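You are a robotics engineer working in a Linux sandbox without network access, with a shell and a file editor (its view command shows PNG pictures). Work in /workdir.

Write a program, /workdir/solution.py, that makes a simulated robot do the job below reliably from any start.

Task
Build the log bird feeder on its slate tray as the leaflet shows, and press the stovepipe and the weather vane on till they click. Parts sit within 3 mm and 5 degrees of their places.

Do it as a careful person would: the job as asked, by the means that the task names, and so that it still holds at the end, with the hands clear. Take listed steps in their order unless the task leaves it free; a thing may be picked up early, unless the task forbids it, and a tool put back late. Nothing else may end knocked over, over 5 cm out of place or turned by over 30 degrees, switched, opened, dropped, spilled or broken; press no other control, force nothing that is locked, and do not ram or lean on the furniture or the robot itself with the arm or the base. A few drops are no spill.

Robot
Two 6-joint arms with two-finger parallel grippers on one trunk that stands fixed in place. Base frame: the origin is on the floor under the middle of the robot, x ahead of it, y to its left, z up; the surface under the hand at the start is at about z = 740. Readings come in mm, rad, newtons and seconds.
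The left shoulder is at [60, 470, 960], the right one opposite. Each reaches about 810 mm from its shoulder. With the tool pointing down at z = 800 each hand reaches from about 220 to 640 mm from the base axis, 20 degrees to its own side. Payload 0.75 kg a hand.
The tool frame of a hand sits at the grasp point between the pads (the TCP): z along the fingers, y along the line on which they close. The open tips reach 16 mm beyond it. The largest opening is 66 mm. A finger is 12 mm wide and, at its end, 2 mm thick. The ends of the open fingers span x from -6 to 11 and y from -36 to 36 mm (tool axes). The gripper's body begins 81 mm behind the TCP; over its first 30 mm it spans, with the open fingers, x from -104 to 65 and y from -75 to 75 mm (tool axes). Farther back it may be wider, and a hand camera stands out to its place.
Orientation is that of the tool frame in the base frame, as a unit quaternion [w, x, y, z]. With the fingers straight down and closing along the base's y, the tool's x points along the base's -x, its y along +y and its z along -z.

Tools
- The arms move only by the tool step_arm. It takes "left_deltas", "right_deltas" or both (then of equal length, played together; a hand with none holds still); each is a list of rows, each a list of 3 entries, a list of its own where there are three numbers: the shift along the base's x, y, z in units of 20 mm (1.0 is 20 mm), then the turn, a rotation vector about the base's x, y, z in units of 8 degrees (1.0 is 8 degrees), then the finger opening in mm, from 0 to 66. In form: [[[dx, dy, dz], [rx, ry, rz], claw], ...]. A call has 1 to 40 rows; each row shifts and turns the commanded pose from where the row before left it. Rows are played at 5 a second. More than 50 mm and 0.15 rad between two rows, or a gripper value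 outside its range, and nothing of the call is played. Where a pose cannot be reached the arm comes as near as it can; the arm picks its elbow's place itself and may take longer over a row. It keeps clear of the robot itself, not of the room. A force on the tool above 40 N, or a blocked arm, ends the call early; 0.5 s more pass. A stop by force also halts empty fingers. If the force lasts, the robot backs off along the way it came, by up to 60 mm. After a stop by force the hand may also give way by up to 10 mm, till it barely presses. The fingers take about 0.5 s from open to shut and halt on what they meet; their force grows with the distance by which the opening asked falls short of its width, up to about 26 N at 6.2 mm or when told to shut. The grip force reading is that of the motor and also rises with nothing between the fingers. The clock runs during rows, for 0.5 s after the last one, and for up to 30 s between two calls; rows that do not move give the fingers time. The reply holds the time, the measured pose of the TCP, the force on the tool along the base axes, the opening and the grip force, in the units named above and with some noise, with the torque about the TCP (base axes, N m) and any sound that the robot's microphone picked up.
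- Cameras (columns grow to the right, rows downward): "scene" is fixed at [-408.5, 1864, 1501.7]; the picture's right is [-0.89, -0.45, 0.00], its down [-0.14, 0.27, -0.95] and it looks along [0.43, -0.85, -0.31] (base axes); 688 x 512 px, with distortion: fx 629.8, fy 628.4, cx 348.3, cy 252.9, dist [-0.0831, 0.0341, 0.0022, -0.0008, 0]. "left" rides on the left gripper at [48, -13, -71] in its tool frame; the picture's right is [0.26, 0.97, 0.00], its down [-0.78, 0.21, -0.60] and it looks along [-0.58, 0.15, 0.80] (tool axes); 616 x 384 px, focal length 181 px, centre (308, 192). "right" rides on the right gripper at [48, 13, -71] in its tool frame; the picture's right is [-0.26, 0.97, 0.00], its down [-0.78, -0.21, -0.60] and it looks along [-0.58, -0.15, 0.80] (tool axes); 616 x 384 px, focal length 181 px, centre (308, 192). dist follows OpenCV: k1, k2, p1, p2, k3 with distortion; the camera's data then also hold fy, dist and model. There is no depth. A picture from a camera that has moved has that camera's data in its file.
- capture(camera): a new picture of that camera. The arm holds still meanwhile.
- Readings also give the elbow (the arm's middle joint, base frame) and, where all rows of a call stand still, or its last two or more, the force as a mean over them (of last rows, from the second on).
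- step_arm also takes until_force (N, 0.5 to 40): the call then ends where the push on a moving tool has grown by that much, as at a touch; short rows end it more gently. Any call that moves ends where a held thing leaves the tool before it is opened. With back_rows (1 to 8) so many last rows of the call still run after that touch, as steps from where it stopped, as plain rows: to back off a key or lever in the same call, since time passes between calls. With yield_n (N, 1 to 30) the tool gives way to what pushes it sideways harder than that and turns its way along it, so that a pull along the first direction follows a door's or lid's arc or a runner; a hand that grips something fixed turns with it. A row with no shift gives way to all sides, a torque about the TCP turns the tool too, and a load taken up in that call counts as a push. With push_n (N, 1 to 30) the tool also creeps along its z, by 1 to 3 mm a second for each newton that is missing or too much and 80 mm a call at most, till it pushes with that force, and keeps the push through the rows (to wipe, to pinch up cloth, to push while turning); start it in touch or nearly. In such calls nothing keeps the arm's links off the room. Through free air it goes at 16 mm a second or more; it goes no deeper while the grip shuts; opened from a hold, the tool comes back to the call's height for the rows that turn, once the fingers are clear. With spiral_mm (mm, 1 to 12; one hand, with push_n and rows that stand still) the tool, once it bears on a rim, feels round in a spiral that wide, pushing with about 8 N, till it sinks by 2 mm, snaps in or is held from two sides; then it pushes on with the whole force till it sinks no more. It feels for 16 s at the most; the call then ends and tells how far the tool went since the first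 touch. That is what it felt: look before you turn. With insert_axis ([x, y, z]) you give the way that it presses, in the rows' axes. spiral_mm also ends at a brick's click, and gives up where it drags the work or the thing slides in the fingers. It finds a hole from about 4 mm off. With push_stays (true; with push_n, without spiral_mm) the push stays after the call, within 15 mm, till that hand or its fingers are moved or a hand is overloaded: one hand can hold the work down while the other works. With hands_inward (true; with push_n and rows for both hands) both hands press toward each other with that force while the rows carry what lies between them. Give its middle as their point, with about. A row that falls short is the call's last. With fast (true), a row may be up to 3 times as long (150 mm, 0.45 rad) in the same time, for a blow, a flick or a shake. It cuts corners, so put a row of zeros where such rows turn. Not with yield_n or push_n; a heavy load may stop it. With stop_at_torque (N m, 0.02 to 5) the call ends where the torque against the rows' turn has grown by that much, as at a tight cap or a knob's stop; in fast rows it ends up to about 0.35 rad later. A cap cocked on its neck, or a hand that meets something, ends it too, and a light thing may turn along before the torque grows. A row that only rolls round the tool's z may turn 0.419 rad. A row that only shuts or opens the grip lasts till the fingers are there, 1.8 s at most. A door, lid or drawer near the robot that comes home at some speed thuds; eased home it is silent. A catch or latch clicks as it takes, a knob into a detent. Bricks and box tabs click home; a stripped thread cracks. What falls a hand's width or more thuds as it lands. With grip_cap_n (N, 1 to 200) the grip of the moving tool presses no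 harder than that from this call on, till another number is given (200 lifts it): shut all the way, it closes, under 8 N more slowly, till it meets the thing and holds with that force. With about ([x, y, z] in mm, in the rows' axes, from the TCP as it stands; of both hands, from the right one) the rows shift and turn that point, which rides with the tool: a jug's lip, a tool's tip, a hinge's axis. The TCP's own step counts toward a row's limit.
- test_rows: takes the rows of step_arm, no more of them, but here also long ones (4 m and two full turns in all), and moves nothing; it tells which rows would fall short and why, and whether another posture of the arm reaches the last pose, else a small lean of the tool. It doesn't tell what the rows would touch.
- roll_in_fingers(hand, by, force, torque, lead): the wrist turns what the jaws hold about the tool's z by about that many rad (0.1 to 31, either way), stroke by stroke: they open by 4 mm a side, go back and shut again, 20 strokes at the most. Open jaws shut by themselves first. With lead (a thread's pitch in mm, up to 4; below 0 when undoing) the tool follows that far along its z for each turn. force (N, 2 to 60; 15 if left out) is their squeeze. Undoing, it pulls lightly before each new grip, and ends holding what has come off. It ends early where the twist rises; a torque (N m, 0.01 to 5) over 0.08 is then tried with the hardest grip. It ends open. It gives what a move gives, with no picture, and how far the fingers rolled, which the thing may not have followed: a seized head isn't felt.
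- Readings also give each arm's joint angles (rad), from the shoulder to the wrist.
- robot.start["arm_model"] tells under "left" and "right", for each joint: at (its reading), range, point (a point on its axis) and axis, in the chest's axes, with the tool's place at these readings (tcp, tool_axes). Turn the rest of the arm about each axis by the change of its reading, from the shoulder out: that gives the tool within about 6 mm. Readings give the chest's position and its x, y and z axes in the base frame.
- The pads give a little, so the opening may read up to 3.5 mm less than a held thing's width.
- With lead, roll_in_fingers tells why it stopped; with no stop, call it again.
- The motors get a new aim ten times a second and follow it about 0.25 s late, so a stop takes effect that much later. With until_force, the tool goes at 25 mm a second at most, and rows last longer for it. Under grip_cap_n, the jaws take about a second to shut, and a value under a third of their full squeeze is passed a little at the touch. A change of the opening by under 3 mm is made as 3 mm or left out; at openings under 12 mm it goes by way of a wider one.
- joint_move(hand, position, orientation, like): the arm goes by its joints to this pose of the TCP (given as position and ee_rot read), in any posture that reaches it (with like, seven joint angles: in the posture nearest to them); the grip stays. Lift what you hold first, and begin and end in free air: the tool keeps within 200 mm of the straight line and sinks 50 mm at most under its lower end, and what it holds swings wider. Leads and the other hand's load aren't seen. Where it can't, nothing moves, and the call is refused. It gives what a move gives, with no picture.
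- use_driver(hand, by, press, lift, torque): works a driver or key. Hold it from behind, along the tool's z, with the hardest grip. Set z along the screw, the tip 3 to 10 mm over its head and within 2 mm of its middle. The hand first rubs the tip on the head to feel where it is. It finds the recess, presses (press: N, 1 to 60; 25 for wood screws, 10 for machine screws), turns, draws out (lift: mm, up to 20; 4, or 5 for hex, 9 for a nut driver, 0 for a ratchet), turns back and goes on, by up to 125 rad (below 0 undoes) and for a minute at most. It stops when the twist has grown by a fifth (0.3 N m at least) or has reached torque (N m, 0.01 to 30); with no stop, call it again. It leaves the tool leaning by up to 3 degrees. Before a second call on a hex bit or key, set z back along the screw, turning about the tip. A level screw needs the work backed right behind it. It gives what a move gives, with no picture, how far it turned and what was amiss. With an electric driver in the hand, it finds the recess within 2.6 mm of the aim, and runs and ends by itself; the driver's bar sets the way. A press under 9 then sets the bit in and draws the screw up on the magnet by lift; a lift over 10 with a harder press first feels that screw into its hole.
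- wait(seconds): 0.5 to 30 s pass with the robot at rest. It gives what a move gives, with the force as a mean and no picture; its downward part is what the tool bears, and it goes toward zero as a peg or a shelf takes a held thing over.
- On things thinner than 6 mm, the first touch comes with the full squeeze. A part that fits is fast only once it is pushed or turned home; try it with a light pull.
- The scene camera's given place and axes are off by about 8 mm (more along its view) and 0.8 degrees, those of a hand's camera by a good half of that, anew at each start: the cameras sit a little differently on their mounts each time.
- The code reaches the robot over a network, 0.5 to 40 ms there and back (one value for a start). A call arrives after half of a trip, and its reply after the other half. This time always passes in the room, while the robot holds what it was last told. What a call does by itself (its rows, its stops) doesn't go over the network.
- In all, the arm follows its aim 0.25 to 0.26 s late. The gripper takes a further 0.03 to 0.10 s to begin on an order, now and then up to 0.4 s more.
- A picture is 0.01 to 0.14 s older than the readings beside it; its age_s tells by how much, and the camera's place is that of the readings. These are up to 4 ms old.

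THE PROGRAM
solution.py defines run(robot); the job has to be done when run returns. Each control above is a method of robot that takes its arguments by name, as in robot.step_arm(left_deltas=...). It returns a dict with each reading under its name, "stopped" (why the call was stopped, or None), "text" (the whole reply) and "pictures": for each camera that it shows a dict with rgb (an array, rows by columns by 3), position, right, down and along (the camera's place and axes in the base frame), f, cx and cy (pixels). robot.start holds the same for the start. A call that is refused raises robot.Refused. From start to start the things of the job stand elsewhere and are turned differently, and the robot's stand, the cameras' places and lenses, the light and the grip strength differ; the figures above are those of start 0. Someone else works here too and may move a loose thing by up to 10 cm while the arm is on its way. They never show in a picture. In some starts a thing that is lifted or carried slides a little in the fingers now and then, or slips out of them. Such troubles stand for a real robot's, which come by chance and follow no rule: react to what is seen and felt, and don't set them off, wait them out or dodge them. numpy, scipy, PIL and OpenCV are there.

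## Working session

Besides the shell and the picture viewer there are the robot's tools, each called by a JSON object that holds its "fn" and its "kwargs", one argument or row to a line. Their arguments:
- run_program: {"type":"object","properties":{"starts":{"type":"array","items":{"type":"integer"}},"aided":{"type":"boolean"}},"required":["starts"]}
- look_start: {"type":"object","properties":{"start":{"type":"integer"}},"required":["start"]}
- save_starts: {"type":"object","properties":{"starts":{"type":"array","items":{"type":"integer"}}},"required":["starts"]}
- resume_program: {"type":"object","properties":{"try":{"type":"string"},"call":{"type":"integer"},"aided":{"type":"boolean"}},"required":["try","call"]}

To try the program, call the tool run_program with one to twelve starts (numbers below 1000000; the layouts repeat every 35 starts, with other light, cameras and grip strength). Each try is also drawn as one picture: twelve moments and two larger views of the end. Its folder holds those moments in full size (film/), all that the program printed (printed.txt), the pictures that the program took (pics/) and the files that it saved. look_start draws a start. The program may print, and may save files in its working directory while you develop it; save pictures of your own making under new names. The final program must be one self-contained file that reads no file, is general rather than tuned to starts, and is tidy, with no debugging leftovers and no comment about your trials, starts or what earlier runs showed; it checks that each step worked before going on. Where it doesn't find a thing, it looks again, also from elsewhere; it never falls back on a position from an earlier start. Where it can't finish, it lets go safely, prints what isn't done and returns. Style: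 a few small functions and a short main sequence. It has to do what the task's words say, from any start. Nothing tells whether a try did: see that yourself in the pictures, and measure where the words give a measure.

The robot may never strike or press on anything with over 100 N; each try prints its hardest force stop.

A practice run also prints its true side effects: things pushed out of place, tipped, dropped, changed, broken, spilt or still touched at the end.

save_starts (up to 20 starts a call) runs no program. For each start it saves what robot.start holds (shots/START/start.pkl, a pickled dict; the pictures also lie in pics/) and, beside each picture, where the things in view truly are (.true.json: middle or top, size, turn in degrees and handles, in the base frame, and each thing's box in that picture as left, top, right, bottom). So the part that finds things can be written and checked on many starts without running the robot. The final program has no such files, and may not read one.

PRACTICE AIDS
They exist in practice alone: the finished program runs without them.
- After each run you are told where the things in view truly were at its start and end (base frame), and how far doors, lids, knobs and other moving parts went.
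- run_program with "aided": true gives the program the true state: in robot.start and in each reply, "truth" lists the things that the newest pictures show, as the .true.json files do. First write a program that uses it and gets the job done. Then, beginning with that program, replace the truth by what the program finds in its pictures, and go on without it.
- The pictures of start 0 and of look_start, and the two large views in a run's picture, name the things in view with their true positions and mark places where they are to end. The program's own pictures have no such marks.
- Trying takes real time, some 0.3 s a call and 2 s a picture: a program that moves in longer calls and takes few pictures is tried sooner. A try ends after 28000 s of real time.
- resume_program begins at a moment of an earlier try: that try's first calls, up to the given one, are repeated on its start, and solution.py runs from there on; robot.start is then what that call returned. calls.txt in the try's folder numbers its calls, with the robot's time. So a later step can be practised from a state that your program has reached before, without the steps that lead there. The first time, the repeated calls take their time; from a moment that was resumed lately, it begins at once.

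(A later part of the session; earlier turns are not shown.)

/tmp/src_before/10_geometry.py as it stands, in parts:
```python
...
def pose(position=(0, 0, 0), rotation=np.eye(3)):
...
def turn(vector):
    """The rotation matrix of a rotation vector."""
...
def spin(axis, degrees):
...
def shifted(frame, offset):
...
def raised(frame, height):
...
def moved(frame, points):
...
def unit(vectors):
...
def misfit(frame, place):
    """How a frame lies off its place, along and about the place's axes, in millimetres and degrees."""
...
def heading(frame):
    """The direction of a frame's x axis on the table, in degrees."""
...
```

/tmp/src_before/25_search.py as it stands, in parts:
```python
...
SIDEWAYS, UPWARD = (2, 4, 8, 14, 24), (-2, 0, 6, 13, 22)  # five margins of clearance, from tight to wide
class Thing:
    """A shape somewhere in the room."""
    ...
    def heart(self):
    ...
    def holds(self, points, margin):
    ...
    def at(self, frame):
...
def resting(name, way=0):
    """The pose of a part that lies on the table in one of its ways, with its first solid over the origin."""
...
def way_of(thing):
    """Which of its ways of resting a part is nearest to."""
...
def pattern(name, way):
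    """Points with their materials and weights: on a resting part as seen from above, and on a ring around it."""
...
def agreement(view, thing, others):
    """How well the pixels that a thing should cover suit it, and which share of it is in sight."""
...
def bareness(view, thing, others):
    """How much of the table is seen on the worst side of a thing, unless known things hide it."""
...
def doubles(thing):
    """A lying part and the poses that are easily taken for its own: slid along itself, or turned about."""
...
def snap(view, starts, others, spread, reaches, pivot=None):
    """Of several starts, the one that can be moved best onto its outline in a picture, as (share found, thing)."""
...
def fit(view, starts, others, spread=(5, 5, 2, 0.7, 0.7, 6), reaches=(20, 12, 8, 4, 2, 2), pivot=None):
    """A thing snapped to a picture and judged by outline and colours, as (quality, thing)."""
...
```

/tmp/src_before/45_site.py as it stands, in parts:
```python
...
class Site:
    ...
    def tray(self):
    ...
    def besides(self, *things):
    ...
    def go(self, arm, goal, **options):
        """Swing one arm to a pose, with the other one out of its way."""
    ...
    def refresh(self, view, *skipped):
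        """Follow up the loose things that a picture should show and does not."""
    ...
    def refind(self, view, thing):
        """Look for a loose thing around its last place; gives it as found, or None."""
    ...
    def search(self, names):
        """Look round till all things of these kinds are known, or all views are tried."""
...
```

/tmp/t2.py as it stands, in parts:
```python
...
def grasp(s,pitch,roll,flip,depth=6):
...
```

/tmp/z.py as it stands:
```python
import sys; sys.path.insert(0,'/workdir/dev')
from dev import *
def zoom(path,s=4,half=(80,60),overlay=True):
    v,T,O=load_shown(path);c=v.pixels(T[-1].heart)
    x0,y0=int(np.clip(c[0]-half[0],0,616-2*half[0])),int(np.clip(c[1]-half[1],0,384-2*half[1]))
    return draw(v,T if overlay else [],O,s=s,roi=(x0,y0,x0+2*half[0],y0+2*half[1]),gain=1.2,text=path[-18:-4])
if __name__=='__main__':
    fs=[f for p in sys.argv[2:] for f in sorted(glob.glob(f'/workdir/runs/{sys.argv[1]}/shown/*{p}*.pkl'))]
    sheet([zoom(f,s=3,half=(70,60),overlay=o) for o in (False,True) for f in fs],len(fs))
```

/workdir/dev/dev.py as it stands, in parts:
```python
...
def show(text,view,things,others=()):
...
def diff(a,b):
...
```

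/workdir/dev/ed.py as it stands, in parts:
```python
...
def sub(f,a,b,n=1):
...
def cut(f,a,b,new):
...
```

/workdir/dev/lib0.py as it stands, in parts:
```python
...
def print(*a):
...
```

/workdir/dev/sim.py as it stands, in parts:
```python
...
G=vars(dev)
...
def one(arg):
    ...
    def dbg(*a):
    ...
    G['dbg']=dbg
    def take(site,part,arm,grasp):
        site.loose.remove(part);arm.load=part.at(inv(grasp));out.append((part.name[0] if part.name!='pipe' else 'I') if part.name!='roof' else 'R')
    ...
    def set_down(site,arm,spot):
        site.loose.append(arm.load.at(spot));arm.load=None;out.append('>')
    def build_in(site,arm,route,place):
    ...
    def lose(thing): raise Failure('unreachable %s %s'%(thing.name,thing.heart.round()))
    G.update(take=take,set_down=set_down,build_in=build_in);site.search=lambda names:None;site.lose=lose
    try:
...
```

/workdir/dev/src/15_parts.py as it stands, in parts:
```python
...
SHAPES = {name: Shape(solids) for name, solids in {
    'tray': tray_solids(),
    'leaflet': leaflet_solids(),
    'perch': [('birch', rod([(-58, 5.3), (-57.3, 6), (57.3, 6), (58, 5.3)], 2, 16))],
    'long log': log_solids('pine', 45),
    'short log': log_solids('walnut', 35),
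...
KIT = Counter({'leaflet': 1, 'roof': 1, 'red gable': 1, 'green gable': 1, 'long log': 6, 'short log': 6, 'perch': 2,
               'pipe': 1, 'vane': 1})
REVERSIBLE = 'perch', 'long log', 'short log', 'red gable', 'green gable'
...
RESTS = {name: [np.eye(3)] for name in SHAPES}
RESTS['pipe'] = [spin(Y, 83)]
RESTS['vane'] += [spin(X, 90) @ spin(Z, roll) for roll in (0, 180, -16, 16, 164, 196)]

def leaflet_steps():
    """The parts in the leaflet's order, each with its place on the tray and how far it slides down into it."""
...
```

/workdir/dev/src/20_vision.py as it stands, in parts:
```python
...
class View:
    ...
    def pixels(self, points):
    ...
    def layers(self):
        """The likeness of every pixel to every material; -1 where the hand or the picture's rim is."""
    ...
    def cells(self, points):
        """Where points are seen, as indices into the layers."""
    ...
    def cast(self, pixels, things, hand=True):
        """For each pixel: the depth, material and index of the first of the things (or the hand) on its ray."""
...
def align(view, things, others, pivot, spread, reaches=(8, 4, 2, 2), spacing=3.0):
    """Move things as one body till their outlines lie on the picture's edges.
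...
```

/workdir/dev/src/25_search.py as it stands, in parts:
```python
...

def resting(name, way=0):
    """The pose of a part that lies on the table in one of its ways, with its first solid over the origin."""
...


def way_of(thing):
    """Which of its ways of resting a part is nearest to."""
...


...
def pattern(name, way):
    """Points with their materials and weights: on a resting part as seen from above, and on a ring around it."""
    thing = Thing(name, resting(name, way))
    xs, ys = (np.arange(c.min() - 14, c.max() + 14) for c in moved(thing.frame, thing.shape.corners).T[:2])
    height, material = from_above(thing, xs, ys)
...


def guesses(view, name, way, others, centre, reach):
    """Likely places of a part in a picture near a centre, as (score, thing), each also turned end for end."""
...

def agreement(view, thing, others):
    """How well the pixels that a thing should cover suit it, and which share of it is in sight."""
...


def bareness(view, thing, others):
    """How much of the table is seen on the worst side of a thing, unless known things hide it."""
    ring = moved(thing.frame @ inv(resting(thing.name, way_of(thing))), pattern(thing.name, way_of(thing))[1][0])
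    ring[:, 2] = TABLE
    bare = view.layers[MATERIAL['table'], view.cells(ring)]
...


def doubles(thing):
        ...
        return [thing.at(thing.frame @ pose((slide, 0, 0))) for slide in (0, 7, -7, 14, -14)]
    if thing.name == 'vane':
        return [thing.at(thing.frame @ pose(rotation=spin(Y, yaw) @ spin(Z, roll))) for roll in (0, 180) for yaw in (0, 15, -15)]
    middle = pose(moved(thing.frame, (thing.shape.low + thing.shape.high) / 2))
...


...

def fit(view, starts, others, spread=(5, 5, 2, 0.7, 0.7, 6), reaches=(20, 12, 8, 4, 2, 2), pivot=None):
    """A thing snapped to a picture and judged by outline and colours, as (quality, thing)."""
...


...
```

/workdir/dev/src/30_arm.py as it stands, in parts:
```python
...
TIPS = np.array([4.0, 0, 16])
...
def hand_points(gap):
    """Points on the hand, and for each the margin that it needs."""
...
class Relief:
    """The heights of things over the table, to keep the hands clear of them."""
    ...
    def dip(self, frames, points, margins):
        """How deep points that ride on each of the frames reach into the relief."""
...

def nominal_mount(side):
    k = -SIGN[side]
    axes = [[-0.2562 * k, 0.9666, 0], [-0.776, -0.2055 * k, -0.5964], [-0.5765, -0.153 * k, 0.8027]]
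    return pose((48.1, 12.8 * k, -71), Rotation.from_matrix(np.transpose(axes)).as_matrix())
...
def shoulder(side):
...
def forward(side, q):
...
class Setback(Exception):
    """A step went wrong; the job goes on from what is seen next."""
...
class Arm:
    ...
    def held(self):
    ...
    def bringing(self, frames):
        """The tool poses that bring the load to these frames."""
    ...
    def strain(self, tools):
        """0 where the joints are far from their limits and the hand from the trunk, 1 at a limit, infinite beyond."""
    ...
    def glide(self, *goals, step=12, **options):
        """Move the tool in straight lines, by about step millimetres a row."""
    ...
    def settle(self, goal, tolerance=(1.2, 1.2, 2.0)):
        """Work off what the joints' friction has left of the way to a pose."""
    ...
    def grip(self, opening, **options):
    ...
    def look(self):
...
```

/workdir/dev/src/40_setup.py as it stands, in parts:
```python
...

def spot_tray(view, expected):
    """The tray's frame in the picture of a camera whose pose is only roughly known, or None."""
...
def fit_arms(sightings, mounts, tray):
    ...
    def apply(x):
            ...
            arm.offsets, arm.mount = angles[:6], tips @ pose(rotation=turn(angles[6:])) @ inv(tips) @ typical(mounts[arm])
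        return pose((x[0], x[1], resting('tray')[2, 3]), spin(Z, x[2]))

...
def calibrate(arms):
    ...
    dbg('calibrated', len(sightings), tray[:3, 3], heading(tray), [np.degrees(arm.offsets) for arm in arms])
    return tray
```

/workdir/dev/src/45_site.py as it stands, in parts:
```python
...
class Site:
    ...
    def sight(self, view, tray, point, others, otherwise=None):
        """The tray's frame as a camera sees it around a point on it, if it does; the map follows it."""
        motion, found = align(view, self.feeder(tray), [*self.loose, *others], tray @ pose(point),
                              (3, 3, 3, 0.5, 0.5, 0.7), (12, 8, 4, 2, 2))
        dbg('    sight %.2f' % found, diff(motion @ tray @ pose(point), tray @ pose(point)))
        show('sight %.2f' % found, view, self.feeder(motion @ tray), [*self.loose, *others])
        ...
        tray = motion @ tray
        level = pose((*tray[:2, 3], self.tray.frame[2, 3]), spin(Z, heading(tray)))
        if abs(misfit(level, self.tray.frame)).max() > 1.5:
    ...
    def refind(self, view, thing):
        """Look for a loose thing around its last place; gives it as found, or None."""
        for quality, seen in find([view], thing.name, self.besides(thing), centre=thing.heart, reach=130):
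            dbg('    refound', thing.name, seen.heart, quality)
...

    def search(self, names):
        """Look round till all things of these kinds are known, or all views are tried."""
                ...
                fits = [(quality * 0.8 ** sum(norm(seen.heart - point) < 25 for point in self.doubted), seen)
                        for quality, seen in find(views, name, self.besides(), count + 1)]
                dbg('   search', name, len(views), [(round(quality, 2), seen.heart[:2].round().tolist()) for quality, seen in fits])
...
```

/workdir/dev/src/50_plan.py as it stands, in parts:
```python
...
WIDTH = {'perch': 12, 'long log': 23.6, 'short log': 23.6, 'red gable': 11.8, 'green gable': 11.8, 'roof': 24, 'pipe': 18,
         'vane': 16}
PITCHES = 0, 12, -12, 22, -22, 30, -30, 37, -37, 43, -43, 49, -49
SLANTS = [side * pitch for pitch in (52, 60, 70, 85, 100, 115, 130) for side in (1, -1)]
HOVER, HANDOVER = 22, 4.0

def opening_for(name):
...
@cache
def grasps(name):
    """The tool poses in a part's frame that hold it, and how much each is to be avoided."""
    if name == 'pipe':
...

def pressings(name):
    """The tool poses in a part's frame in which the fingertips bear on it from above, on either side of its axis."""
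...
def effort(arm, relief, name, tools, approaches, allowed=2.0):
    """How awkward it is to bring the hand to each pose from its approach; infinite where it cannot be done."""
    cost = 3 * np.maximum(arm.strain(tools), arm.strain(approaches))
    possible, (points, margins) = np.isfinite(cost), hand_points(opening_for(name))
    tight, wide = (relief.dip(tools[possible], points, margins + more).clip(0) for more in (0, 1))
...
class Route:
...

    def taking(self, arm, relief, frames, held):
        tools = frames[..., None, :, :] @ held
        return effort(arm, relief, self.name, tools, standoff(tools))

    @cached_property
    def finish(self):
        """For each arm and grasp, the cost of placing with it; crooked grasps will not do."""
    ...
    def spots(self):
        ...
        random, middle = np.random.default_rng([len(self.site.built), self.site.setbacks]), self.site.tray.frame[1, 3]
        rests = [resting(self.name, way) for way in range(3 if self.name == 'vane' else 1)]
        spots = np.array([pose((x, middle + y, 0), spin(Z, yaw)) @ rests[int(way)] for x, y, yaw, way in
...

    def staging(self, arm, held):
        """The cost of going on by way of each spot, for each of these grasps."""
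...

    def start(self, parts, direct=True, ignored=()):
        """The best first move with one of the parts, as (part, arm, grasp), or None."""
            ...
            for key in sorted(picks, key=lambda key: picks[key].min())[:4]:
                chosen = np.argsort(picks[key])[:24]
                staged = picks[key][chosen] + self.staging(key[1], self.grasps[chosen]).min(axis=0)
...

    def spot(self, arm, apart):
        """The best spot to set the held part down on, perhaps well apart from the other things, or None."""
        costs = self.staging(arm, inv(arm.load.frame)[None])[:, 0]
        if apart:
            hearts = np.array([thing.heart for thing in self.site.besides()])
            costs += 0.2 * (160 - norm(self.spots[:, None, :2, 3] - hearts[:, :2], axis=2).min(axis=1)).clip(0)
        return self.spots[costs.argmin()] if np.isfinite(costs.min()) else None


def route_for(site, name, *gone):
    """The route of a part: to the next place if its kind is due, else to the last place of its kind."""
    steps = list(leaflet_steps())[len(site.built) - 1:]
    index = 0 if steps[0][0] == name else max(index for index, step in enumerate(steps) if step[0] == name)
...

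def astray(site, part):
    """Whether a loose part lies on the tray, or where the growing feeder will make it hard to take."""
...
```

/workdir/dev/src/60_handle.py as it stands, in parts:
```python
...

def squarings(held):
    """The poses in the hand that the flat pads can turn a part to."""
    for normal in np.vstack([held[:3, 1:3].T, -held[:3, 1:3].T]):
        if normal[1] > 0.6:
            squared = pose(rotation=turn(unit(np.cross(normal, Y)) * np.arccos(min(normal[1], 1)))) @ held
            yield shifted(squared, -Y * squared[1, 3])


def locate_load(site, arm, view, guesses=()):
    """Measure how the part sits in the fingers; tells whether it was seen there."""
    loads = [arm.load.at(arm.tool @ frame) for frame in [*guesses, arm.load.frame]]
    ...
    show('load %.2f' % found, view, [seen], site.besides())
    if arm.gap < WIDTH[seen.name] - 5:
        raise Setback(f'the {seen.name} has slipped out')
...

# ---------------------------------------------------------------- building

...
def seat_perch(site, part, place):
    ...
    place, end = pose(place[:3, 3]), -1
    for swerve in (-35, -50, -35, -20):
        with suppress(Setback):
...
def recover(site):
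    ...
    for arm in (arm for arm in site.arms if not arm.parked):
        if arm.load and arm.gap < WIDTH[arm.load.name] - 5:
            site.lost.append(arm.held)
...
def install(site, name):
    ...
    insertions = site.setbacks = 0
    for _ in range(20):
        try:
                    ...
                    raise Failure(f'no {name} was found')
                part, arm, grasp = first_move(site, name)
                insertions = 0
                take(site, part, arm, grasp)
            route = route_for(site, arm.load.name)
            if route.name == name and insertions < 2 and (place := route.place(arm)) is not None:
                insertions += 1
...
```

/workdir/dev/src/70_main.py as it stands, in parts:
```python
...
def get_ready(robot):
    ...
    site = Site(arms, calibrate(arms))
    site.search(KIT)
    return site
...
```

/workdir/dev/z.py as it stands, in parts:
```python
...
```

View /tmp/a.png

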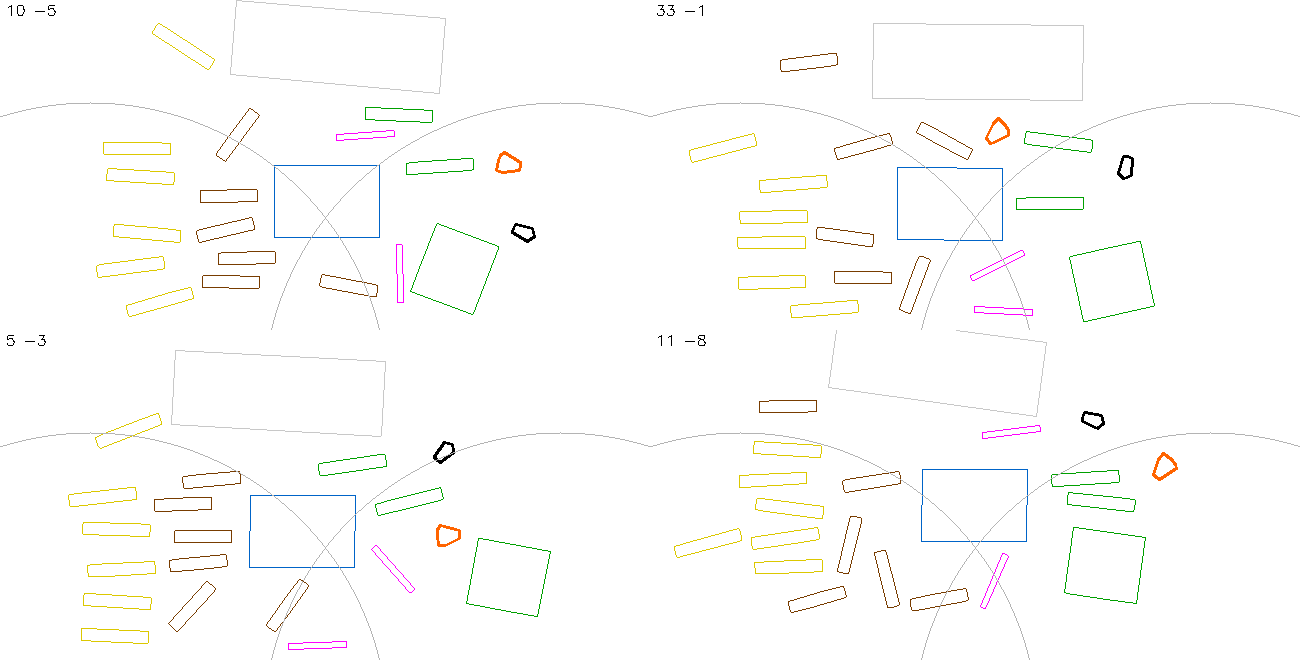

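```bash
cd /workdir; python - <<'EOF'
import pickle,numpy as np
import sys; sys.path.insert(0,'dev')
from dev import *
np.set_printoptions(precision=2,suppress=True,linewidth=200)
D=pickle.load(open('runs/033_start45/state11.pkl','rb'));off=D['arms'][0]['offsets']
for t in pickle.load(open('runs/033_start45/trace.pkl','rb')):
    if 376<=t['call']<=381 or 392<=t['call']<=400:
        T=forward(t['side'],t['read']+off);print(t['call'],moved(T,TIPS).round(1),T[:3,1],T[:3,2],t['wrench'][:3],t['gap'],t['read'][1:3],t['aim'][1:3])
EOF
ls runs/033_start45/shown/03[7-9]*pick.pkl;  python dev/z.py o '033_start45:037*_pick' '033_start45:039*_pick' '033_start45:040*_pick'
```

```text
376 [757.  265.4 754.8] [-0.53  0.61 -0.59] [ 0.71 -0.05 -0.7 ] [-18.3   7.2   7.9] 35.7 [1.17 0.79] [1.17 0.78]
377 [757.8 265.7 754.8] [-0.53  0.61 -0.59] [ 0.72 -0.05 -0.7 ] [-15.8   5.7   9. ] 35.7 [1.18 0.79] [1.17 0.78]
378 [758.2 265.7 754.7] [-0.53  0.61 -0.6 ] [ 0.72 -0.05 -0.69] [-1.4  0.3  6.9] 35.5 [1.18 0.79] [1.18 0.8 ]
379 [758.2 265.7 754.7] [-0.53  0.61 -0.6 ] [ 0.72 -0.05 -0.69] [-2.2 -0.3  9.2] 35.5 [1.18 0.79] [1.18 0.8 ]
380 [760.  264.4 757.9] [-0.52  0.6  -0.61] [ 0.73 -0.06 -0.68] [ 9.1 -4.9  9.1] 21.9 [1.17 0.79] [1.18 0.8 ]
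381 [760.  266.1 765.9] [-0.53  0.6  -0.61] [ 0.73 -0.05 -0.68] [-5.6  2.1  2.8] 0.0 [1.15 0.8 ] [1.12 0.8 ]
392 [753.1 234.1 755.3] [-0.44  0.68 -0.59] [ 0.77 -0.07 -0.64] [-12.4   5.1   8.3] 35.7 [1.18 0.82] [1.19 0.8 ]
393 [754.2 234.1 755.3] [-0.43  0.68 -0.59] [ 0.77 -0.07 -0.64] [-14.1   5.3  11.5] 35.7 [1.18 0.81] [1.19 0.8 ]
394 [754.9 234.5 754.9] [-0.43  0.68 -0.6 ] [ 0.77 -0.07 -0.63] [-4.1 -1.  10.3] 35.5 [1.19 0.81] [1.19 0.82]
395 [752.5 238.4 743.7] [-0.44  0.68 -0.59] [ 0.76 -0.07 -0.64] [-5.9  3.8  6.1] 0.0 [1.2  0.82] [1.19 0.82]
396 [754.5 231.2 753.1] [-0.42  0.68 -0.6 ] [ 0.77 -0.08 -0.63] [ 7.  -3.4  4.9] 28.9 [1.19 0.82] [1.19 0.82]
397 [747.1 231.4 785.6] [-0.42  0.68 -0.6 ] [ 0.78 -0.08 -0.63] [15.1 -6.7 -8.4] 30.0 [1.08 0.92] [1.03 0.92]
398 [720.8 241.  797.5] [-0.44  0.68 -0.59] [ 0.7  -0.15 -0.7 ] [16.9 -7.7 -6.1] 35.9 [0.96 1.08] [0.9  1.08]
400 [720.8 241.3 797.5] [-0.43  0.68 -0.59] [ 0.7  -0.16 -0.7 ] [16.9 -8.2 -7. ] 48.1 [0.95 1.09] [0.9  1.08]
runs/033_start45/shown/0375_pick.pkl
runs/033_start45/shown/0390_pick.pkl
runs/033_start45/shown/0399_pick.pkl
```

View /tmp/a.png

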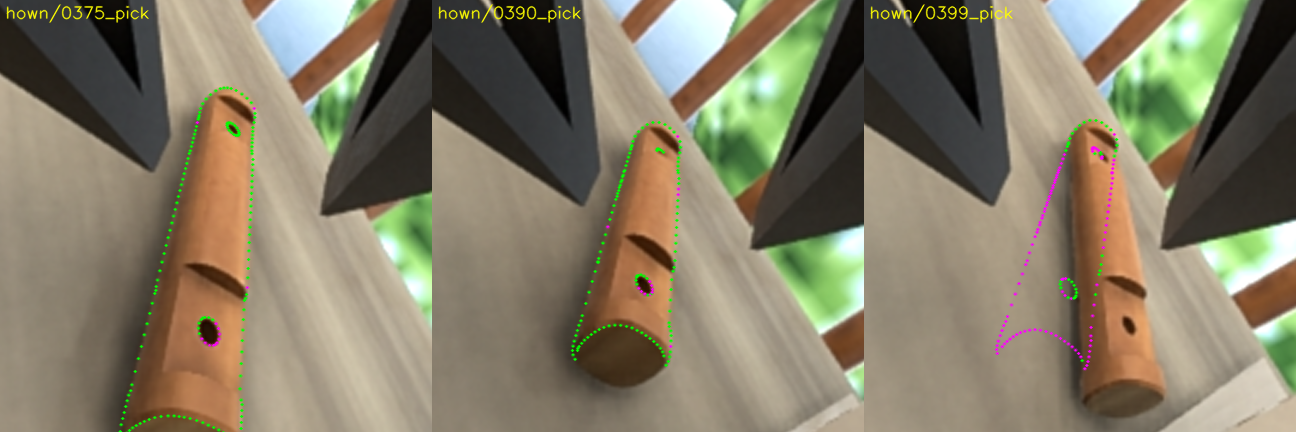

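```bash
cd /workdir/dev; cat > e_.py <<'EOF'
from ed import *
# ---- parts
sub('15_parts.py',"RESTS['vane'] += ","RESTS['red gable'] = RESTS['green gable'] = [np.eye(3), spin(X, 95.3)]\nRESTS['vane'] += ")
# ---- search
cut('25_search.py',"def resting(","def way_of",'''def resting(name, rotation=np.eye(3)):
    """The pose of a part that lies on the table, with its first solid over the origin."""
    x, y, _ = rotation @ SHAPES[name].middles[0]
    return pose((-x, -y, TABLE - (SHAPES[name].corners @ rotation[2]).min()), rotation)


''')
sub('25_search.py',"    thing = Thing(name, resting(name, way))\n","    thing = Thing(name, resting(name, RESTS[name][way]))\n")
cut('25_search.py',"def guesses(","def agreement",'''def seeds_of(view, model, others, centre, reach, tumbled):
    """Points at which a picture has a part's colour: on the table, and for a tumbled part also on top of other things."""
    span, eye, own = np.arange(-reach, reach + 1, 7 if model.name in ('tray', 'roof') else 3.5), view.camera[:3, 3], model.shape.materials[0]
    seeds = np.stack(np.meshgrid(centre[0] + span, centre[1] + span, model.heart[2:]), axis=-1).reshape(-1, 3)
    on_table = (seeds[:, 0] > 205) & (seeds[:, 0] < (900 if model.name == 'leaflet' else 815)) & (abs(seeds[:, 1]) < 640)
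    seeds = seeds[on_table & (view.layers[own, view.cells(seeds)] > 0.4)]
    distance, (depth, material, which) = (seeds - eye) @ view.camera[:3, 2], view.cast(view.pixels(seeds), others)
    bearers = [index for index, other in enumerate(others) if tumbled and other.name != 'leaflet']
    aloft = np.isin(which, bearers) & (material != own)
    lifted = eye + (seeds - eye)[aloft] * ((depth - seeds[:, 2] + TABLE) / distance)[aloft, None]
    return np.vstack([seeds[(depth > distance - 5) & ~aloft], lifted])


def guesses(view, name, way, others, centre, reach, tumbled=False):
    """Likely places of a part in a picture near a centre, as (score, thing), each also turned end for end."""
    model, reversible = Thing(name, resting(name, RESTS[name][way])), name in REVERSIBLE and way == 0
    seeds = seeds_of(view, model, others, centre, reach, tumbled)
    if len(seeds) < 3:
        return []
    yaws, scores, offsets = np.arange(0, 180 if reversible else 360, 10), [], seeds - model.heart
    (core, stuff, weights), (ring, rim, shares) = pattern(name, way)
    for yaw in yaws:
        inside, around = (view.cells(offsets[:, None] + points @ spin(Z, yaw).T) for points in (core, ring))
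        inside, alike, bare = view.layers[stuff, inside], view.layers[rim, around], view.layers[MATERIAL['table'], around]
        scores.append(inside.clip(0) @ weights / np.maximum((inside >= 0) @ weights, 0.8)
                      - (alike + 0.3 * (1 - bare)) * (alike >= 0) @ shares / np.maximum((alike >= 0) @ shares, 0.3))
    scores, result = np.array(scores), []

    def best_of(table):
        turned, seed = np.unravel_index(table.argmax(), table.shape)
        result.append((table.max(), Thing(name, pose(offsets[seed], spin(Z, yaws[turned])) @ model.frame)))
        return yaws[turned], result[-1][1].holds(seeds, 8)
    while scores.max() > (0.15 if tumbled else 0.3) and len(result) < 12:
        yaw, covered = best_of(scores)
        if not reversible:
            best_of(scores * covered * (abs((yaws - yaw) % 360 - 180) < 35)[:, None])
        scores[:, covered] = 0
    return result


''')
sub('25_search.py',"""    ring = moved(thing.frame @ inv(resting(thing.name, way_of(thing))), pattern(thing.name, way_of(thing))[1][0])
""","""    way = way_of(thing)
    ring = moved(thing.frame @ inv(resting(thing.name, RESTS[thing.name][way])), pattern(thing.name, way)[1][0])
""")
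sub('25_search.py','''    if thing.name == 'vane':
        return [thing.at(thing.frame @ pose(rotation=spin(Y''','''    if 'log' in thing.name:
        rolled = (thing.frame @ pose(rotation=spin(X, roll)) for roll in (0, 90, -90))
        return [thing.at(frame) for frame in rolled if frame[2, 2] > -0.7][:2]
    if thing.name == 'vane':
        return [thing.at(thing.frame @ pose(rotation=spin(Y''')
cut('25_search.py',"def fit(",None,'''def fit(view, starts, others, spread, reaches, pivot=None):
    """A thing snapped to a picture and judged by outline and colours, as (quality, thing)."""
    found, seen = snap(view, starts, others, spread, reaches, pivot)
    return found * agreement(view, seen, others)[0], seen


def snap_loose(view, part, others, reaches, tumbled):
    """A loose part on its outline in a picture, lying flat or, if it may have tumbled, propped up; as (share found, thing)."""
    flat = snap(view, doubles(part), others, (5, 5, 2, 0.6, 0.6, 7), reaches)
    if not tumbled or flat[0] > 0.75:
        return flat
    found, seen = snap(view, doubles(part), others, (8, 8, 10, 10, 10, 10), (20, 12, 8, 4, 2, 2))
    sunk = moved(seen.frame, seen.shape.corners)[:, 2].min() < TABLE - 6
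    return max(flat, (found - 0.1 - sunk, seen), key=merit)


def taken(point, things):
    """Whether one of the things fills the room at a point; the tray does so only up to its slate."""
    return any(thing.holds(point, 6) and (thing.name != 'tray' or point[2] < thing.heart[2] + 3) for thing in things)


def find(views, name, others, count=1, centre=None, reach=300, tumbled=False):
    """The best fits of a part in pictures, as (quality, thing)."""
    leads = [(score, thing, view) for view in views for way in range(len(RESTS[name])) for score, thing in
             guesses(view, name, way, others, view.camera[:3, 3] if centre is None else centre, reach, tumbled)]
    fits, tried = [], []
    for _, thing, view in sorted(leads, key=merit, reverse=True):
        tries = [seer for seer, heart in tried if norm(thing.heart - heart) < 30]
        if len(tried) > 4 * count + 14 or len(tries) > (5 if count < 4 else 2) or tries.count(view) > 1 or taken(thing.heart, others):
            continue
        tried.append((view, thing.heart))
        found, thing = snap_loose(view, thing, others, (8, 4, 2, 2), tumbled)
        witnesses = [view] + sorted(views, key=lambda other: norm(other.camera[:3, 3] - thing.heart))[:4] * (len(views) > 1)
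        suits, shares = np.transpose([agreement(other, thing, others) for other in witnesses])
        if name in ('perch', 'pipe', 'vane'):
            found *= min(1, 0.15 + 1.25 * bareness(view, thing, others))
        fits.append((found * np.average(suits, weights=shares ** 2 + 1e-6) * (0.7 + 0.3 * shares[0]), thing))
    result = []
    for quality, thing in sorted(fits, key=merit, reverse=True):
        if quality > 0.2 and not taken(thing.heart, [*others, *(other for _, other in result)]):
            result.append((quality, thing))
    return result[:count]
''')
# ---- site
cut('45_site.py',"        motion, found = align(view, self.feeder(tray)","        dbg('    sight","""        tray = level(tray)
        motion, found = align(view, self.feeder(tray), [*self.loose, *others], tray @ pose(point),
                              (3, 3, 0.25, 0.25, 0.25, 0.7), (12, 8, 4, 2, 2))
""")
cut('45_site.py',"        level = pose(","        return tray\n","""        if abs(misfit(level(tray), self.tray.frame)).max() > 1.5:
            self.built = self.feeder(level(tray))
""")
sub('40_setup.py',"def spot_tray(",'''def level(tray):
    """A frame of the tray, set flat on the table."""
    return pose((*tray[:2, 3], resting('tray')[2, 3]), spin(Z, heading(tray)))


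def spot_tray(''')
sub('40_setup.py',"return pose((x[0], x[1], resting('tray')[2, 3]), spin(Z, x[2]))","return level(pose(x[:3], spin(Z, x[2])))")
sub('45_site.py',"centre=thing.heart, reach=130)","centre=thing.heart, reach=130, tumbled=True)")
sub('45_site.py',"def search(self, names):","def search(self, names, tumbled=True):")
sub('45_site.py',"self.besides(), count + 1)]","self.besides(), count + 1, tumbled=tumbled)]")
sub('70_main.py',"site.search(KIT)","site.search(KIT, tumbled=False)")
# ---- plan
cut('50_plan.py',"@cache\ndef grasps","def pressings",'''def socket_grasps(name):
    """Pinches of the pipe's or the vane's socket, each with its cost."""
    for yaw, skew, roll, pitch in product((0, 180), (0, 16, -16, 30, -30), (0, 20, -20, 35, -35), SLANTS):
        cost = abs(skew) / 20 + abs(roll) / 5 + (abs(pitch) - 35) / 15
        yield pinch((0, 0, 11), yaw + skew + 90 * (name == 'vane'), roll, pitch, 5.5 - abs(skew) / 10), cost
    for yaw, skew, pitch in product((0, 180) * (name == 'vane'), (0, 16, -16), PITCHES):
        yield pinch((0, 0, 10.5), yaw + skew, 0, pitch, 5), abs(skew) / 40 + (pitch / 45) ** 2


def beam_grasps(name):
    """Pinches across a long part, each with its cost; the last ones serve to set a fallen part upright."""
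    height, beyond = {'perch': (-2, 2), 'roof': (-10, 3)}.get(name, (42, 10) if 'gable' in name else (-3, 4))
    spans, skews, rolls = (0, 10, -10), (0,) if name == 'roof' else (0, 15, -15), (0, 10, -10)
    if 'log' in name or name == 'perch':
        spans, skews = spans + (20, -20, 50, -50), skews + (28, -28)
        rolls = (0, 12, -12, 24, -24) + (36, -36) * (name == 'perch')
    for span, yaw, skew, roll, pitch in product(spans, (0, 180), skews, rolls, PITCHES):
        cost = abs(span) / 12 + abs(skew) / 5 + abs(roll) / 6 + (pitch / 45) ** 2
        yield pinch((span, 0, height + abs(roll) / 10), yaw + skew, roll, pitch, beyond), cost
    for yaw, pitch in product((0, 180), (0, 22, -22, 37, -37, 43, -43, 49, -49, 55, -55)):
        for span, side in product((0, 12, -12) * ('log' in name), (1, -1)):
            yield pose(rotation=spin(X, 90 * side)) @ pinch((span, 0, -1), yaw, 0, pitch, 4), 4.5 - abs(pitch) / 200
        for slant in (pitch, pitch + 95, pitch - 95) * ('gable' in name):
            yield pinch((0, 0, 26), yaw + 90, 0, slant, 4), 4.5 + abs(slant) / 200


@cache
def grasps(name):
    """The tool poses in a part's frame that hold it, and how much each is to be avoided."""
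    options = [(tool, cost) for tool, cost in (socket_grasps if name in ('pipe', 'vane') else beam_grasps)(name)
               if roomy(moved(inv(tool), SHAPES[name].filling))]
    return tuple(np.array(column) for column in zip(*sorted(options, key=itemgetter(1))))


''')
sub('50_plan.py',"    cost = 3 * np.maximum(arm.strain(tools), arm.strain(approaches))\n","    cost = np.where(tools[..., 2, 2] < -0.3, 3 * np.maximum(arm.strain(tools), arm.strain(approaches)), np.inf)\n")
sub('50_plan.py',"""    def taking(self, arm, relief, frames, held):
        tools = frames[..., None, :, :] @ held
        return effort(arm, relief, self.name, tools, standoff(tools))""","""    def taking(self, arm, relief, frames, held, allowed=2):
        tools = frames[..., None, :, :] @ held
        return effort(arm, relief, self.name, tools, standoff(tools), allowed)""")
cut('50_plan.py',"        rests = [resting(","    @cached_property\n    def onward",'''        rests = [resting(self.name, way) for way in RESTS[self.name] + [spin(Y, 90), spin(Y, -90)] * ('log' in self.name)]
        spots = np.array([pose((x, middle + y, 0), spin(Z, yaw)) @ rests[max(int(way), 0)] for x, y, yaw, way in
                          random.uniform((270, -400, 0, 1 - len(rests)), (650, 400, 360, len(rests)), (8000, 4))])
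        return spots[self.relief.free(spots, self.name)][:600]

''')
sub('30_arm.py',"\n\ndef nominal_mount",'''
    def free(self, frames, name):
        """Whether the table is bare under and around a part in each of the frames."""
        shadows = frames.copy()
        shadows[..., 2, :] = 0, 0, 0, TABLE + UPWARD[3] + 1
        return self.dip(shadows, SHAPES[name].filling, 3) < 0


def nominal_mount''')
cut('50_plan.py',"    def staging(","    def start(",'''    def staging(self, arm, held, allowed=2):
        """The cost of going on by way of each spot, for each of these grasps; a part that stands tall may fall."""
        tallness = (self.spots[:, 2, 3] - resting(self.name, RESTS[self.name][0])[2, 3]).clip(0) / 8
        return self.taking(arm, self.relief, self.spots, held, allowed) + (self.onward.clip(0, 100) + tallness)[:, None] + HANDOVER

''')
sub('50_plan.py',"chosen = np.argsort(picks[key])[:24]","chosen = np.argsort(picks[key])[:40]")
cut('50_plan.py',"    def spot(","def route_for",'''    def spot(self, arm, apart):
        """The best spot to set the held part down on, perhaps well apart from the other things, or None."""
        hearts = np.array([thing.heart for thing in self.site.besides()])
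        crowding = 0.2 * apart * (160 - norm(self.spots[:, None, :2, 3] - hearts[:, :2], axis=2).min(axis=1)).clip(0)
        for allowed in (2, 12, 60):
            costs = self.staging(arm, inv(arm.load.frame)[None], allowed)[:, 0] + crowding
            if costs.min() < (100 if allowed == 2 else np.inf):
                return self.spots[costs.argmin()]
        return None


''')
cut('50_plan.py',"def astray(",None,'''def misplaced(site, part):
    """Whether a loose part lies on the tray, or where the growing feeder will make it hard to take."""
    if part.name == 'leaflet' or norm((part.heart - site.tray.heart)[:2]) > 260:
        return False
    steps = list(leaflet_steps())
    last = max(index for index, step in enumerate(steps) if step[0] == part.name)
    feeder = [Thing(kind, site.tray.frame @ place) for kind, place, _ in steps[:last]]
    fixed, (held, costs) = [thing for thing in site.besides() if thing.name in ('tray', 'leaflet')], grasps(part.name)
    tools = part.frame @ held
    now, later = (min((effort(arm, relief, part.name, tools, standoff(tools)) + costs).min() for arm in site.arms)
                  for relief in (Relief(fixed + site.built), Relief(fixed + feeder)))
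    return site.tray.holds(part.heart, 8) or later >= max(now + 3, 9)


def hindrances(site, parts):
    """The loose things that are in the way of the hand that would take one of the parts, the worst first."""
    others = [thing for thing in site.loose if thing.name != 'leaflet' and thing not in parts]
    if not (move := route_for(site, parts[0].name).start(parts, ignored=others)):
        return []
    tool = move[0].frame @ move[2]
    tools, (points, margins) = np.array([tool, standoff(tool)]), hand_points(opening_for(parts[0].name))
    return sorted(others, key=lambda other: -Relief([other]).dip(tools, points, margins).max())[:3]


def tow(site, log):
    """How to draw a log nearer by one of its notches, as (arm, tool pose in its frame, shift), or None."""
    relief, options = Relief(site.besides(log)), []
    for arm, end, swerve, length in product(site.arms, (1, -1), (0, 25, -25), (30, 50, 70)):
        notch = moved(log.frame, np.array([end * (log.shape.high[0] - 22), 0, 0])) + 9 * Z
        bearing = np.degrees(np.arctan2(*(notch - shoulder(arm.side))[1::-1]))
        outward = spin(Z, bearing + swerve) @ X
        tools = np.array([pinch(notch + 7 * outward, bearing + yaw, 0, pitch, 0)
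                          for yaw, pitch in product((0, 15, -15, 180, 195, 165), PITCHES)])
        ends = shifted(tools, -length * outward)
        if relief.free(shifted(log.frame, -length / 2 * outward), log.name) and relief.dip(pose(notch - length * outward), np.zeros((1, 3)), 4) < 15:
            costs = effort(arm, relief, log.name, tools, standoff(tools)) + effort(arm, relief, log.name, ends, standoff(ends))
            nearness = norm(notch - length * outward - shoulder(arm.side)) / 10
            options.append((costs.min() + nearness, arm, inv(log.frame) @ tools[costs.argmin()], -length * outward))
    best = min(options, key=merit, default=(np.inf,))
    return best[1:] if np.isfinite(best[0]) else None
''')
# ---- handle
cut('60_handle.py',"def squarings(","def locate_load",'''def squarings(held):
    """The poses in the hand that the flat pads can turn a part to: a flat face, or else a round side, against them."""
    axes = held[:3, :3].T
    for normal in [*axes, *-axes, *(unit(Y - axis[1] * axis) for axis in axes[::2] if abs(axis[1]) < 0.6)]:
        if normal[1] > 0.6:
            squared = pose(rotation=turn(unit(np.cross(normal, Y)) * np.arccos(min(normal[1], 1)))) @ held
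            yield shifted(squared, -Y * squared[1, 3])


''')
sub('60_handle.py',"    if arm.gap < WIDTH[seen.name] - 5:","    if arm.gap < EMPTY:")
sub('60_handle.py',"if arm.load and arm.gap < WIDTH[arm.load.name] - 5:","if arm.load and arm.gap < EMPTY:")
sub('50_plan.py',"HOVER, HANDOVER = 22, 4.0","HOVER, HANDOVER, EMPTY = 22, 4.0, 5")
cut('60_handle.py',"def take(","# ---------------------------------------------------------------- building",'''def approach(site, part, arm, grasp, opening):
    """Have a close look at a part and bring the fingers to it; gives the part as seen."""
    site.go(arm, standoff(part.frame @ grasp), opening=opening)
    view = arm.look()
    site.refresh(view, part)
    found, seen = snap_loose(view, part, site.besides(part), (20, 12, 8, 4, 2, 2), True)
    quality = found * agreement(view, seen, site.besides(part))[0]
    dbg('    look %.2f' % quality, misfit(seen.frame, part.frame))
    show('pick %.2f' % quality, view, [seen], site.besides(part))
    if quality < 0.45:
        site.refind(view, part)
        raise Setback(f'the {part.name} is not where it was')
    lowest, tool = moved(seen.frame, seen.shape.corners)[:, 2].min(), seen.frame @ grasp
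    known = site.loose[site.loose.index(part)] = seen.at(raised(seen.frame, (TABLE - lowest) * (lowest < TABLE + 6)))
    if abs(misfit(seen.frame, part.frame)).max() > 12 or np.isinf(arm.strain(tool)):
        raise Setback(f'the {part.name} has moved')
    arm.glide(tool @ pose((0, 0, -25)), tool, step=8, rests=2)
    return known, seen


def take(site, part, arm, grasp):
    """Pinch a part and lift it."""
    width = 60 if 'gable' in part.name and abs(grasp[0, 1]) > 0.7 else WIDTH[part.name]
    known, seen = approach(site, part, arm, grasp, min(round(width + 12), 66))
    tool = seen.frame @ grasp
    arm.settle(tool, (1.5, 1.5, 1.5))
    arm.grip(0, grip_cap_n=200)
    dbg('    gap', arm.gap, misfit(arm.tool, tool))
    if not -4 < arm.gap - width < 8:
        raise Setback(f'the fingers missed the {part.name}')
    site.loose.remove(known)
    arm.load = seen.at(inv(arm.tool) @ seen.frame)
    arm.glide(raised(arm.tool, 40), step=10, rests=2)
    if not locate_load(site, arm, arm.look(), squarings(arm.load.frame)) and part.name != 'perch':
        arm.glide(tool, step=6, rests=2)
        site.lost.append(let_go(arm))
        raise Setback(f'the {part.name} was taken badly')


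def drag(site, log, arm, stance, shift):
    """Press the shut fingertips into a log's notch and draw it along the table."""
    known, seen = approach(site, log, arm, raised(np.eye(4), 0) @ stance, 24)
    tool = raised(seen.frame @ stance, -6)
    site.loose.remove(known)
    site.lost.append(seen.at(shifted(seen.frame, shift / 2)))
    arm.grip(0)
    arm.glide(tool, shifted(tool, shift), step=4, rests=2)
    dbg('    dragged', shift, diff(arm.tool, shifted(tool, shift)))
    arm.glide(raised(arm.tool, 50), step=8)


def fetch(site, name):
    """Take a part of a kind; but first deal with a part that is misplaced or out of reach, or that lies in the way."""
    parts = [thing for thing in site.loose if thing.name == name]
    for thing in (thing for thing in site.loose if misplaced(site, thing)):
        if move := route_for(site, thing.name, thing).start([thing], direct=thing.name == name):
            return take(site, *move)
        if 'log' in thing.name and not site.tray.holds(thing.heart, 8) and (pull := tow(site, thing)):
            return drag(site, thing, *pull)
    if move := route_for(site, name).start(parts):
        return take(site, *move)
    for thing in hindrances(site, parts):
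        if move := route_for(site, thing.name).start([thing], direct=False):
            return take(site, *move)
    for log in parts * ('log' in name):
        if pull := tow(site, log):
            return drag(site, log, *pull)
    site.lose(parts[0])
    raise Setback(f'no {name} can be reached')


def let_go(arm):
    """Open the fingers and draw the hand up; gives the part as it was left."""
    part, arm.load = arm.held, None
    arm.grip(min(round(arm.gap + 13), 66))
    arm.glide(raised(arm.tool, 20), raised(arm.tool @ pose((0, 0, -20)), 35), step=8, rests=2)
    return part


def set_down(site, arm, spot):
    """Put the held part on a free spot of the table, or as near over it as the hand gets."""
    site.go(arm, arm.bringing(raised(spot, 40)))
    locate_load(site, arm, arm.look())
    tool = arm.bringing(spot)
    tool = raised(tool, max(Relief(site.besides()).dip(tool, *hand_points(opening_for(arm.load.name))) - 2, -1))
    arm.glide(raised(tool, 15), tool, step=5, rests=2)
    arm.settle(tool, (9, 9, 2))
    part = let_go(arm)
    site.loose.append(part.at(shifted(spot, (part.frame - spot)[:3, 3] * (1, 1, 0))))


''')
sub('60_handle.py',"raised(np.eye(4), 0) @ stance","stance")
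sub('60_handle.py',"for swerve in (-35, -50, -35, -20):","for swerve in (-35, -50):")
sub('60_handle.py',"""                part, arm, grasp = first_move(site, name)
                insertions = 0
                take(site, part, arm, grasp)
""","""                insertions = 0
                fetch(site, name)
                continue
""")
sub('60_handle.py',"for _ in range(20):","for _ in range(40):")
sub('/workdir/dev/sim.py',"    G.update(take=take,","""    def drag(site,log,arm,stance,shift):
        notch=moved(log.frame@stance,TIPS);s=np.sign(moved(stance,TIPS)[0]);L=log.shape.high[0]-22
        p=moved(log.frame,s*L*X);q=moved(log.frame,-s*0.6*L*X)
        for _ in range(10): p=p+shift/10;q=p+unit(q-p)*1.6*L
        d=unit(p-q)*s;site.loose[site.loose.index(log)]=log.at(pose(p-s*L*d,spin(Z,np.degrees(np.arctan2(d[1],d[0])))));out.append('D%.0f '%norm(shift))
    if len(sys.argv)>1 and seed>=100:
        for t in rng.permutation([t for t in site.loose if 'log' in t.name])[:0]: pass
        for name,rot in (('long log',spin(X,90)),('short log',spin(X,90)),('red gable',spin(X,95.3))):
            i=rng.choice([i for i,t in enumerate(site.loose) if t.name==name]);t=site.loose[i];site.loose[i]=t.at(pose(t.heart*(1,1,0),spin(Z,heading(t.frame)))@resting(name,rot))
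    G.update(drag=drag,take=take,""")
sub('/workdir/dev/sim.py',"        for t in rng.permutation([t for t in site.loose if 'log' in t.name])[:0]: pass\n","")
sub('/workdir/dev/sim.py',"out.append('>')","out.append('^' if abs(spot[2,0])>.9 and 'log' in arm_name else '>')")
sub('/workdir/dev/sim.py',"        site.loose.append(arm.load.at(spot));","        arm_name=arm.load.name;site.loose.append(arm.load.at(spot));")
EOF
python e_.py; cd ..; grep -n "resting(" dev/src/*.py | grep -v "def resting" | cut -c1-150; time OMP_NUM_THREADS=1 python dev/sim.py 0
```

```text
dev/src/25_search.py:59:    thing = Thing(name, resting(name, RESTS[name][way]))
dev/src/25_search.py:89:    model, reversible = Thing(name, resting(name, RESTS[name][way])), name in REVERSIBLE and way == 0
dev/src/25_search.py:132:    ring = moved(thing.frame @ inv(resting(thing.name, RESTS[thing.name][way])), pattern(thing.name, way)[1][0])
dev/src/40_setup.py:23:    return pose((*tray[:2, 3], resting('tray')[2, 3]), spin(Z, heading(tray)))
dev/src/50_plan.py:119:        rests = [resting(self.name, way) for way in RESTS[self.name] + [spin(Y, 90), spin(Y, -90)] * ('log' in self.name)]
dev/src/50_plan.py:139:        tallness = (self.spots[:, 2, 3] - resting(self.name, RESTS[self.name][0])[2, 3]).clip(0) / 8
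 0  17s p g>p[10.1/3.3]>p l l s s l l s s l l s s g r R I v>v  | 
 1  15s p p l l s s l l s s l l[10.6/4.1] s s[19.2/11.1]>s g r R I v[18.9/5.3]>v>v  | 
 2   9s p p l l s s l l s s l l s s g r R I v[14.5/3.1]>v>v  | 
 3  15s s[8.8/1.3]>p p>p l>l l s s l l s s l l s s[12.7/5.3]>s g r R I v>v  | 
 5  11s p p[8.5/4.0] l l s s l l s s l l s s g r R I v>v  | 
 7  14s p p>p l l s s l l s s l l s>s s[9.6/4.1]>s g r R I v[8.3/2.6]>v  | 
10  14s p p[9.6/2.1]>p l l s s l l s s l D70 l s s g r R I v>v  | 
11  11s p p[17.4/9.1]>p l l s s l l s s l l s s[9.1/4.0] g r R I v[14.0/2.3]>v>v  | 
13  12s p p l l s s l l s s l l s s g[8.4/2.0]>g>g r R I v>v  | 
15  20s p p l>l l[9.5/1.5]>l s s l>l l>l s s l>l l>l s>s s[12.1/4.9]>s g r R I v[8.6/2.6]>v  | 
16  15s p p[9.4/4.1]>p l l s s l l s>s s l l s>s s g r R I v[16.1/5.3]>v>v  | 
20  32s p p l l s s l l s s l l s[9.4/2.2]>s FAIL unreachable short log [650.  39. 752.] | 
21  15s p p>p l l s s l l s s l l s s g>g r R>R I v[14.6/1.1]>v>v  | 
26  20s p p[9.7/4.4]>p l>l l s s l l s>s s l l s[8.4/2.2]>s D70 s g r R I[11.1/4.3]>I v>v  | 
28  11s p p[11.3/4.8]>p l l s s l l s s l l[9.3/2.7] s s g r R>R I v[8.8/1.9]>v  | 
30   9s p p l l s s l l s s l l s s g r R I v[8.1/2.6]>v  | 
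33  26s p p l l s s l l s s l l s[12.2/5.9]>s s[12.2/5.1] g r R I FAIL unreachable vane [585. -34. 748.] | 
real	2m24.924s
user	4m4.837s
sys	0m16.756s
```

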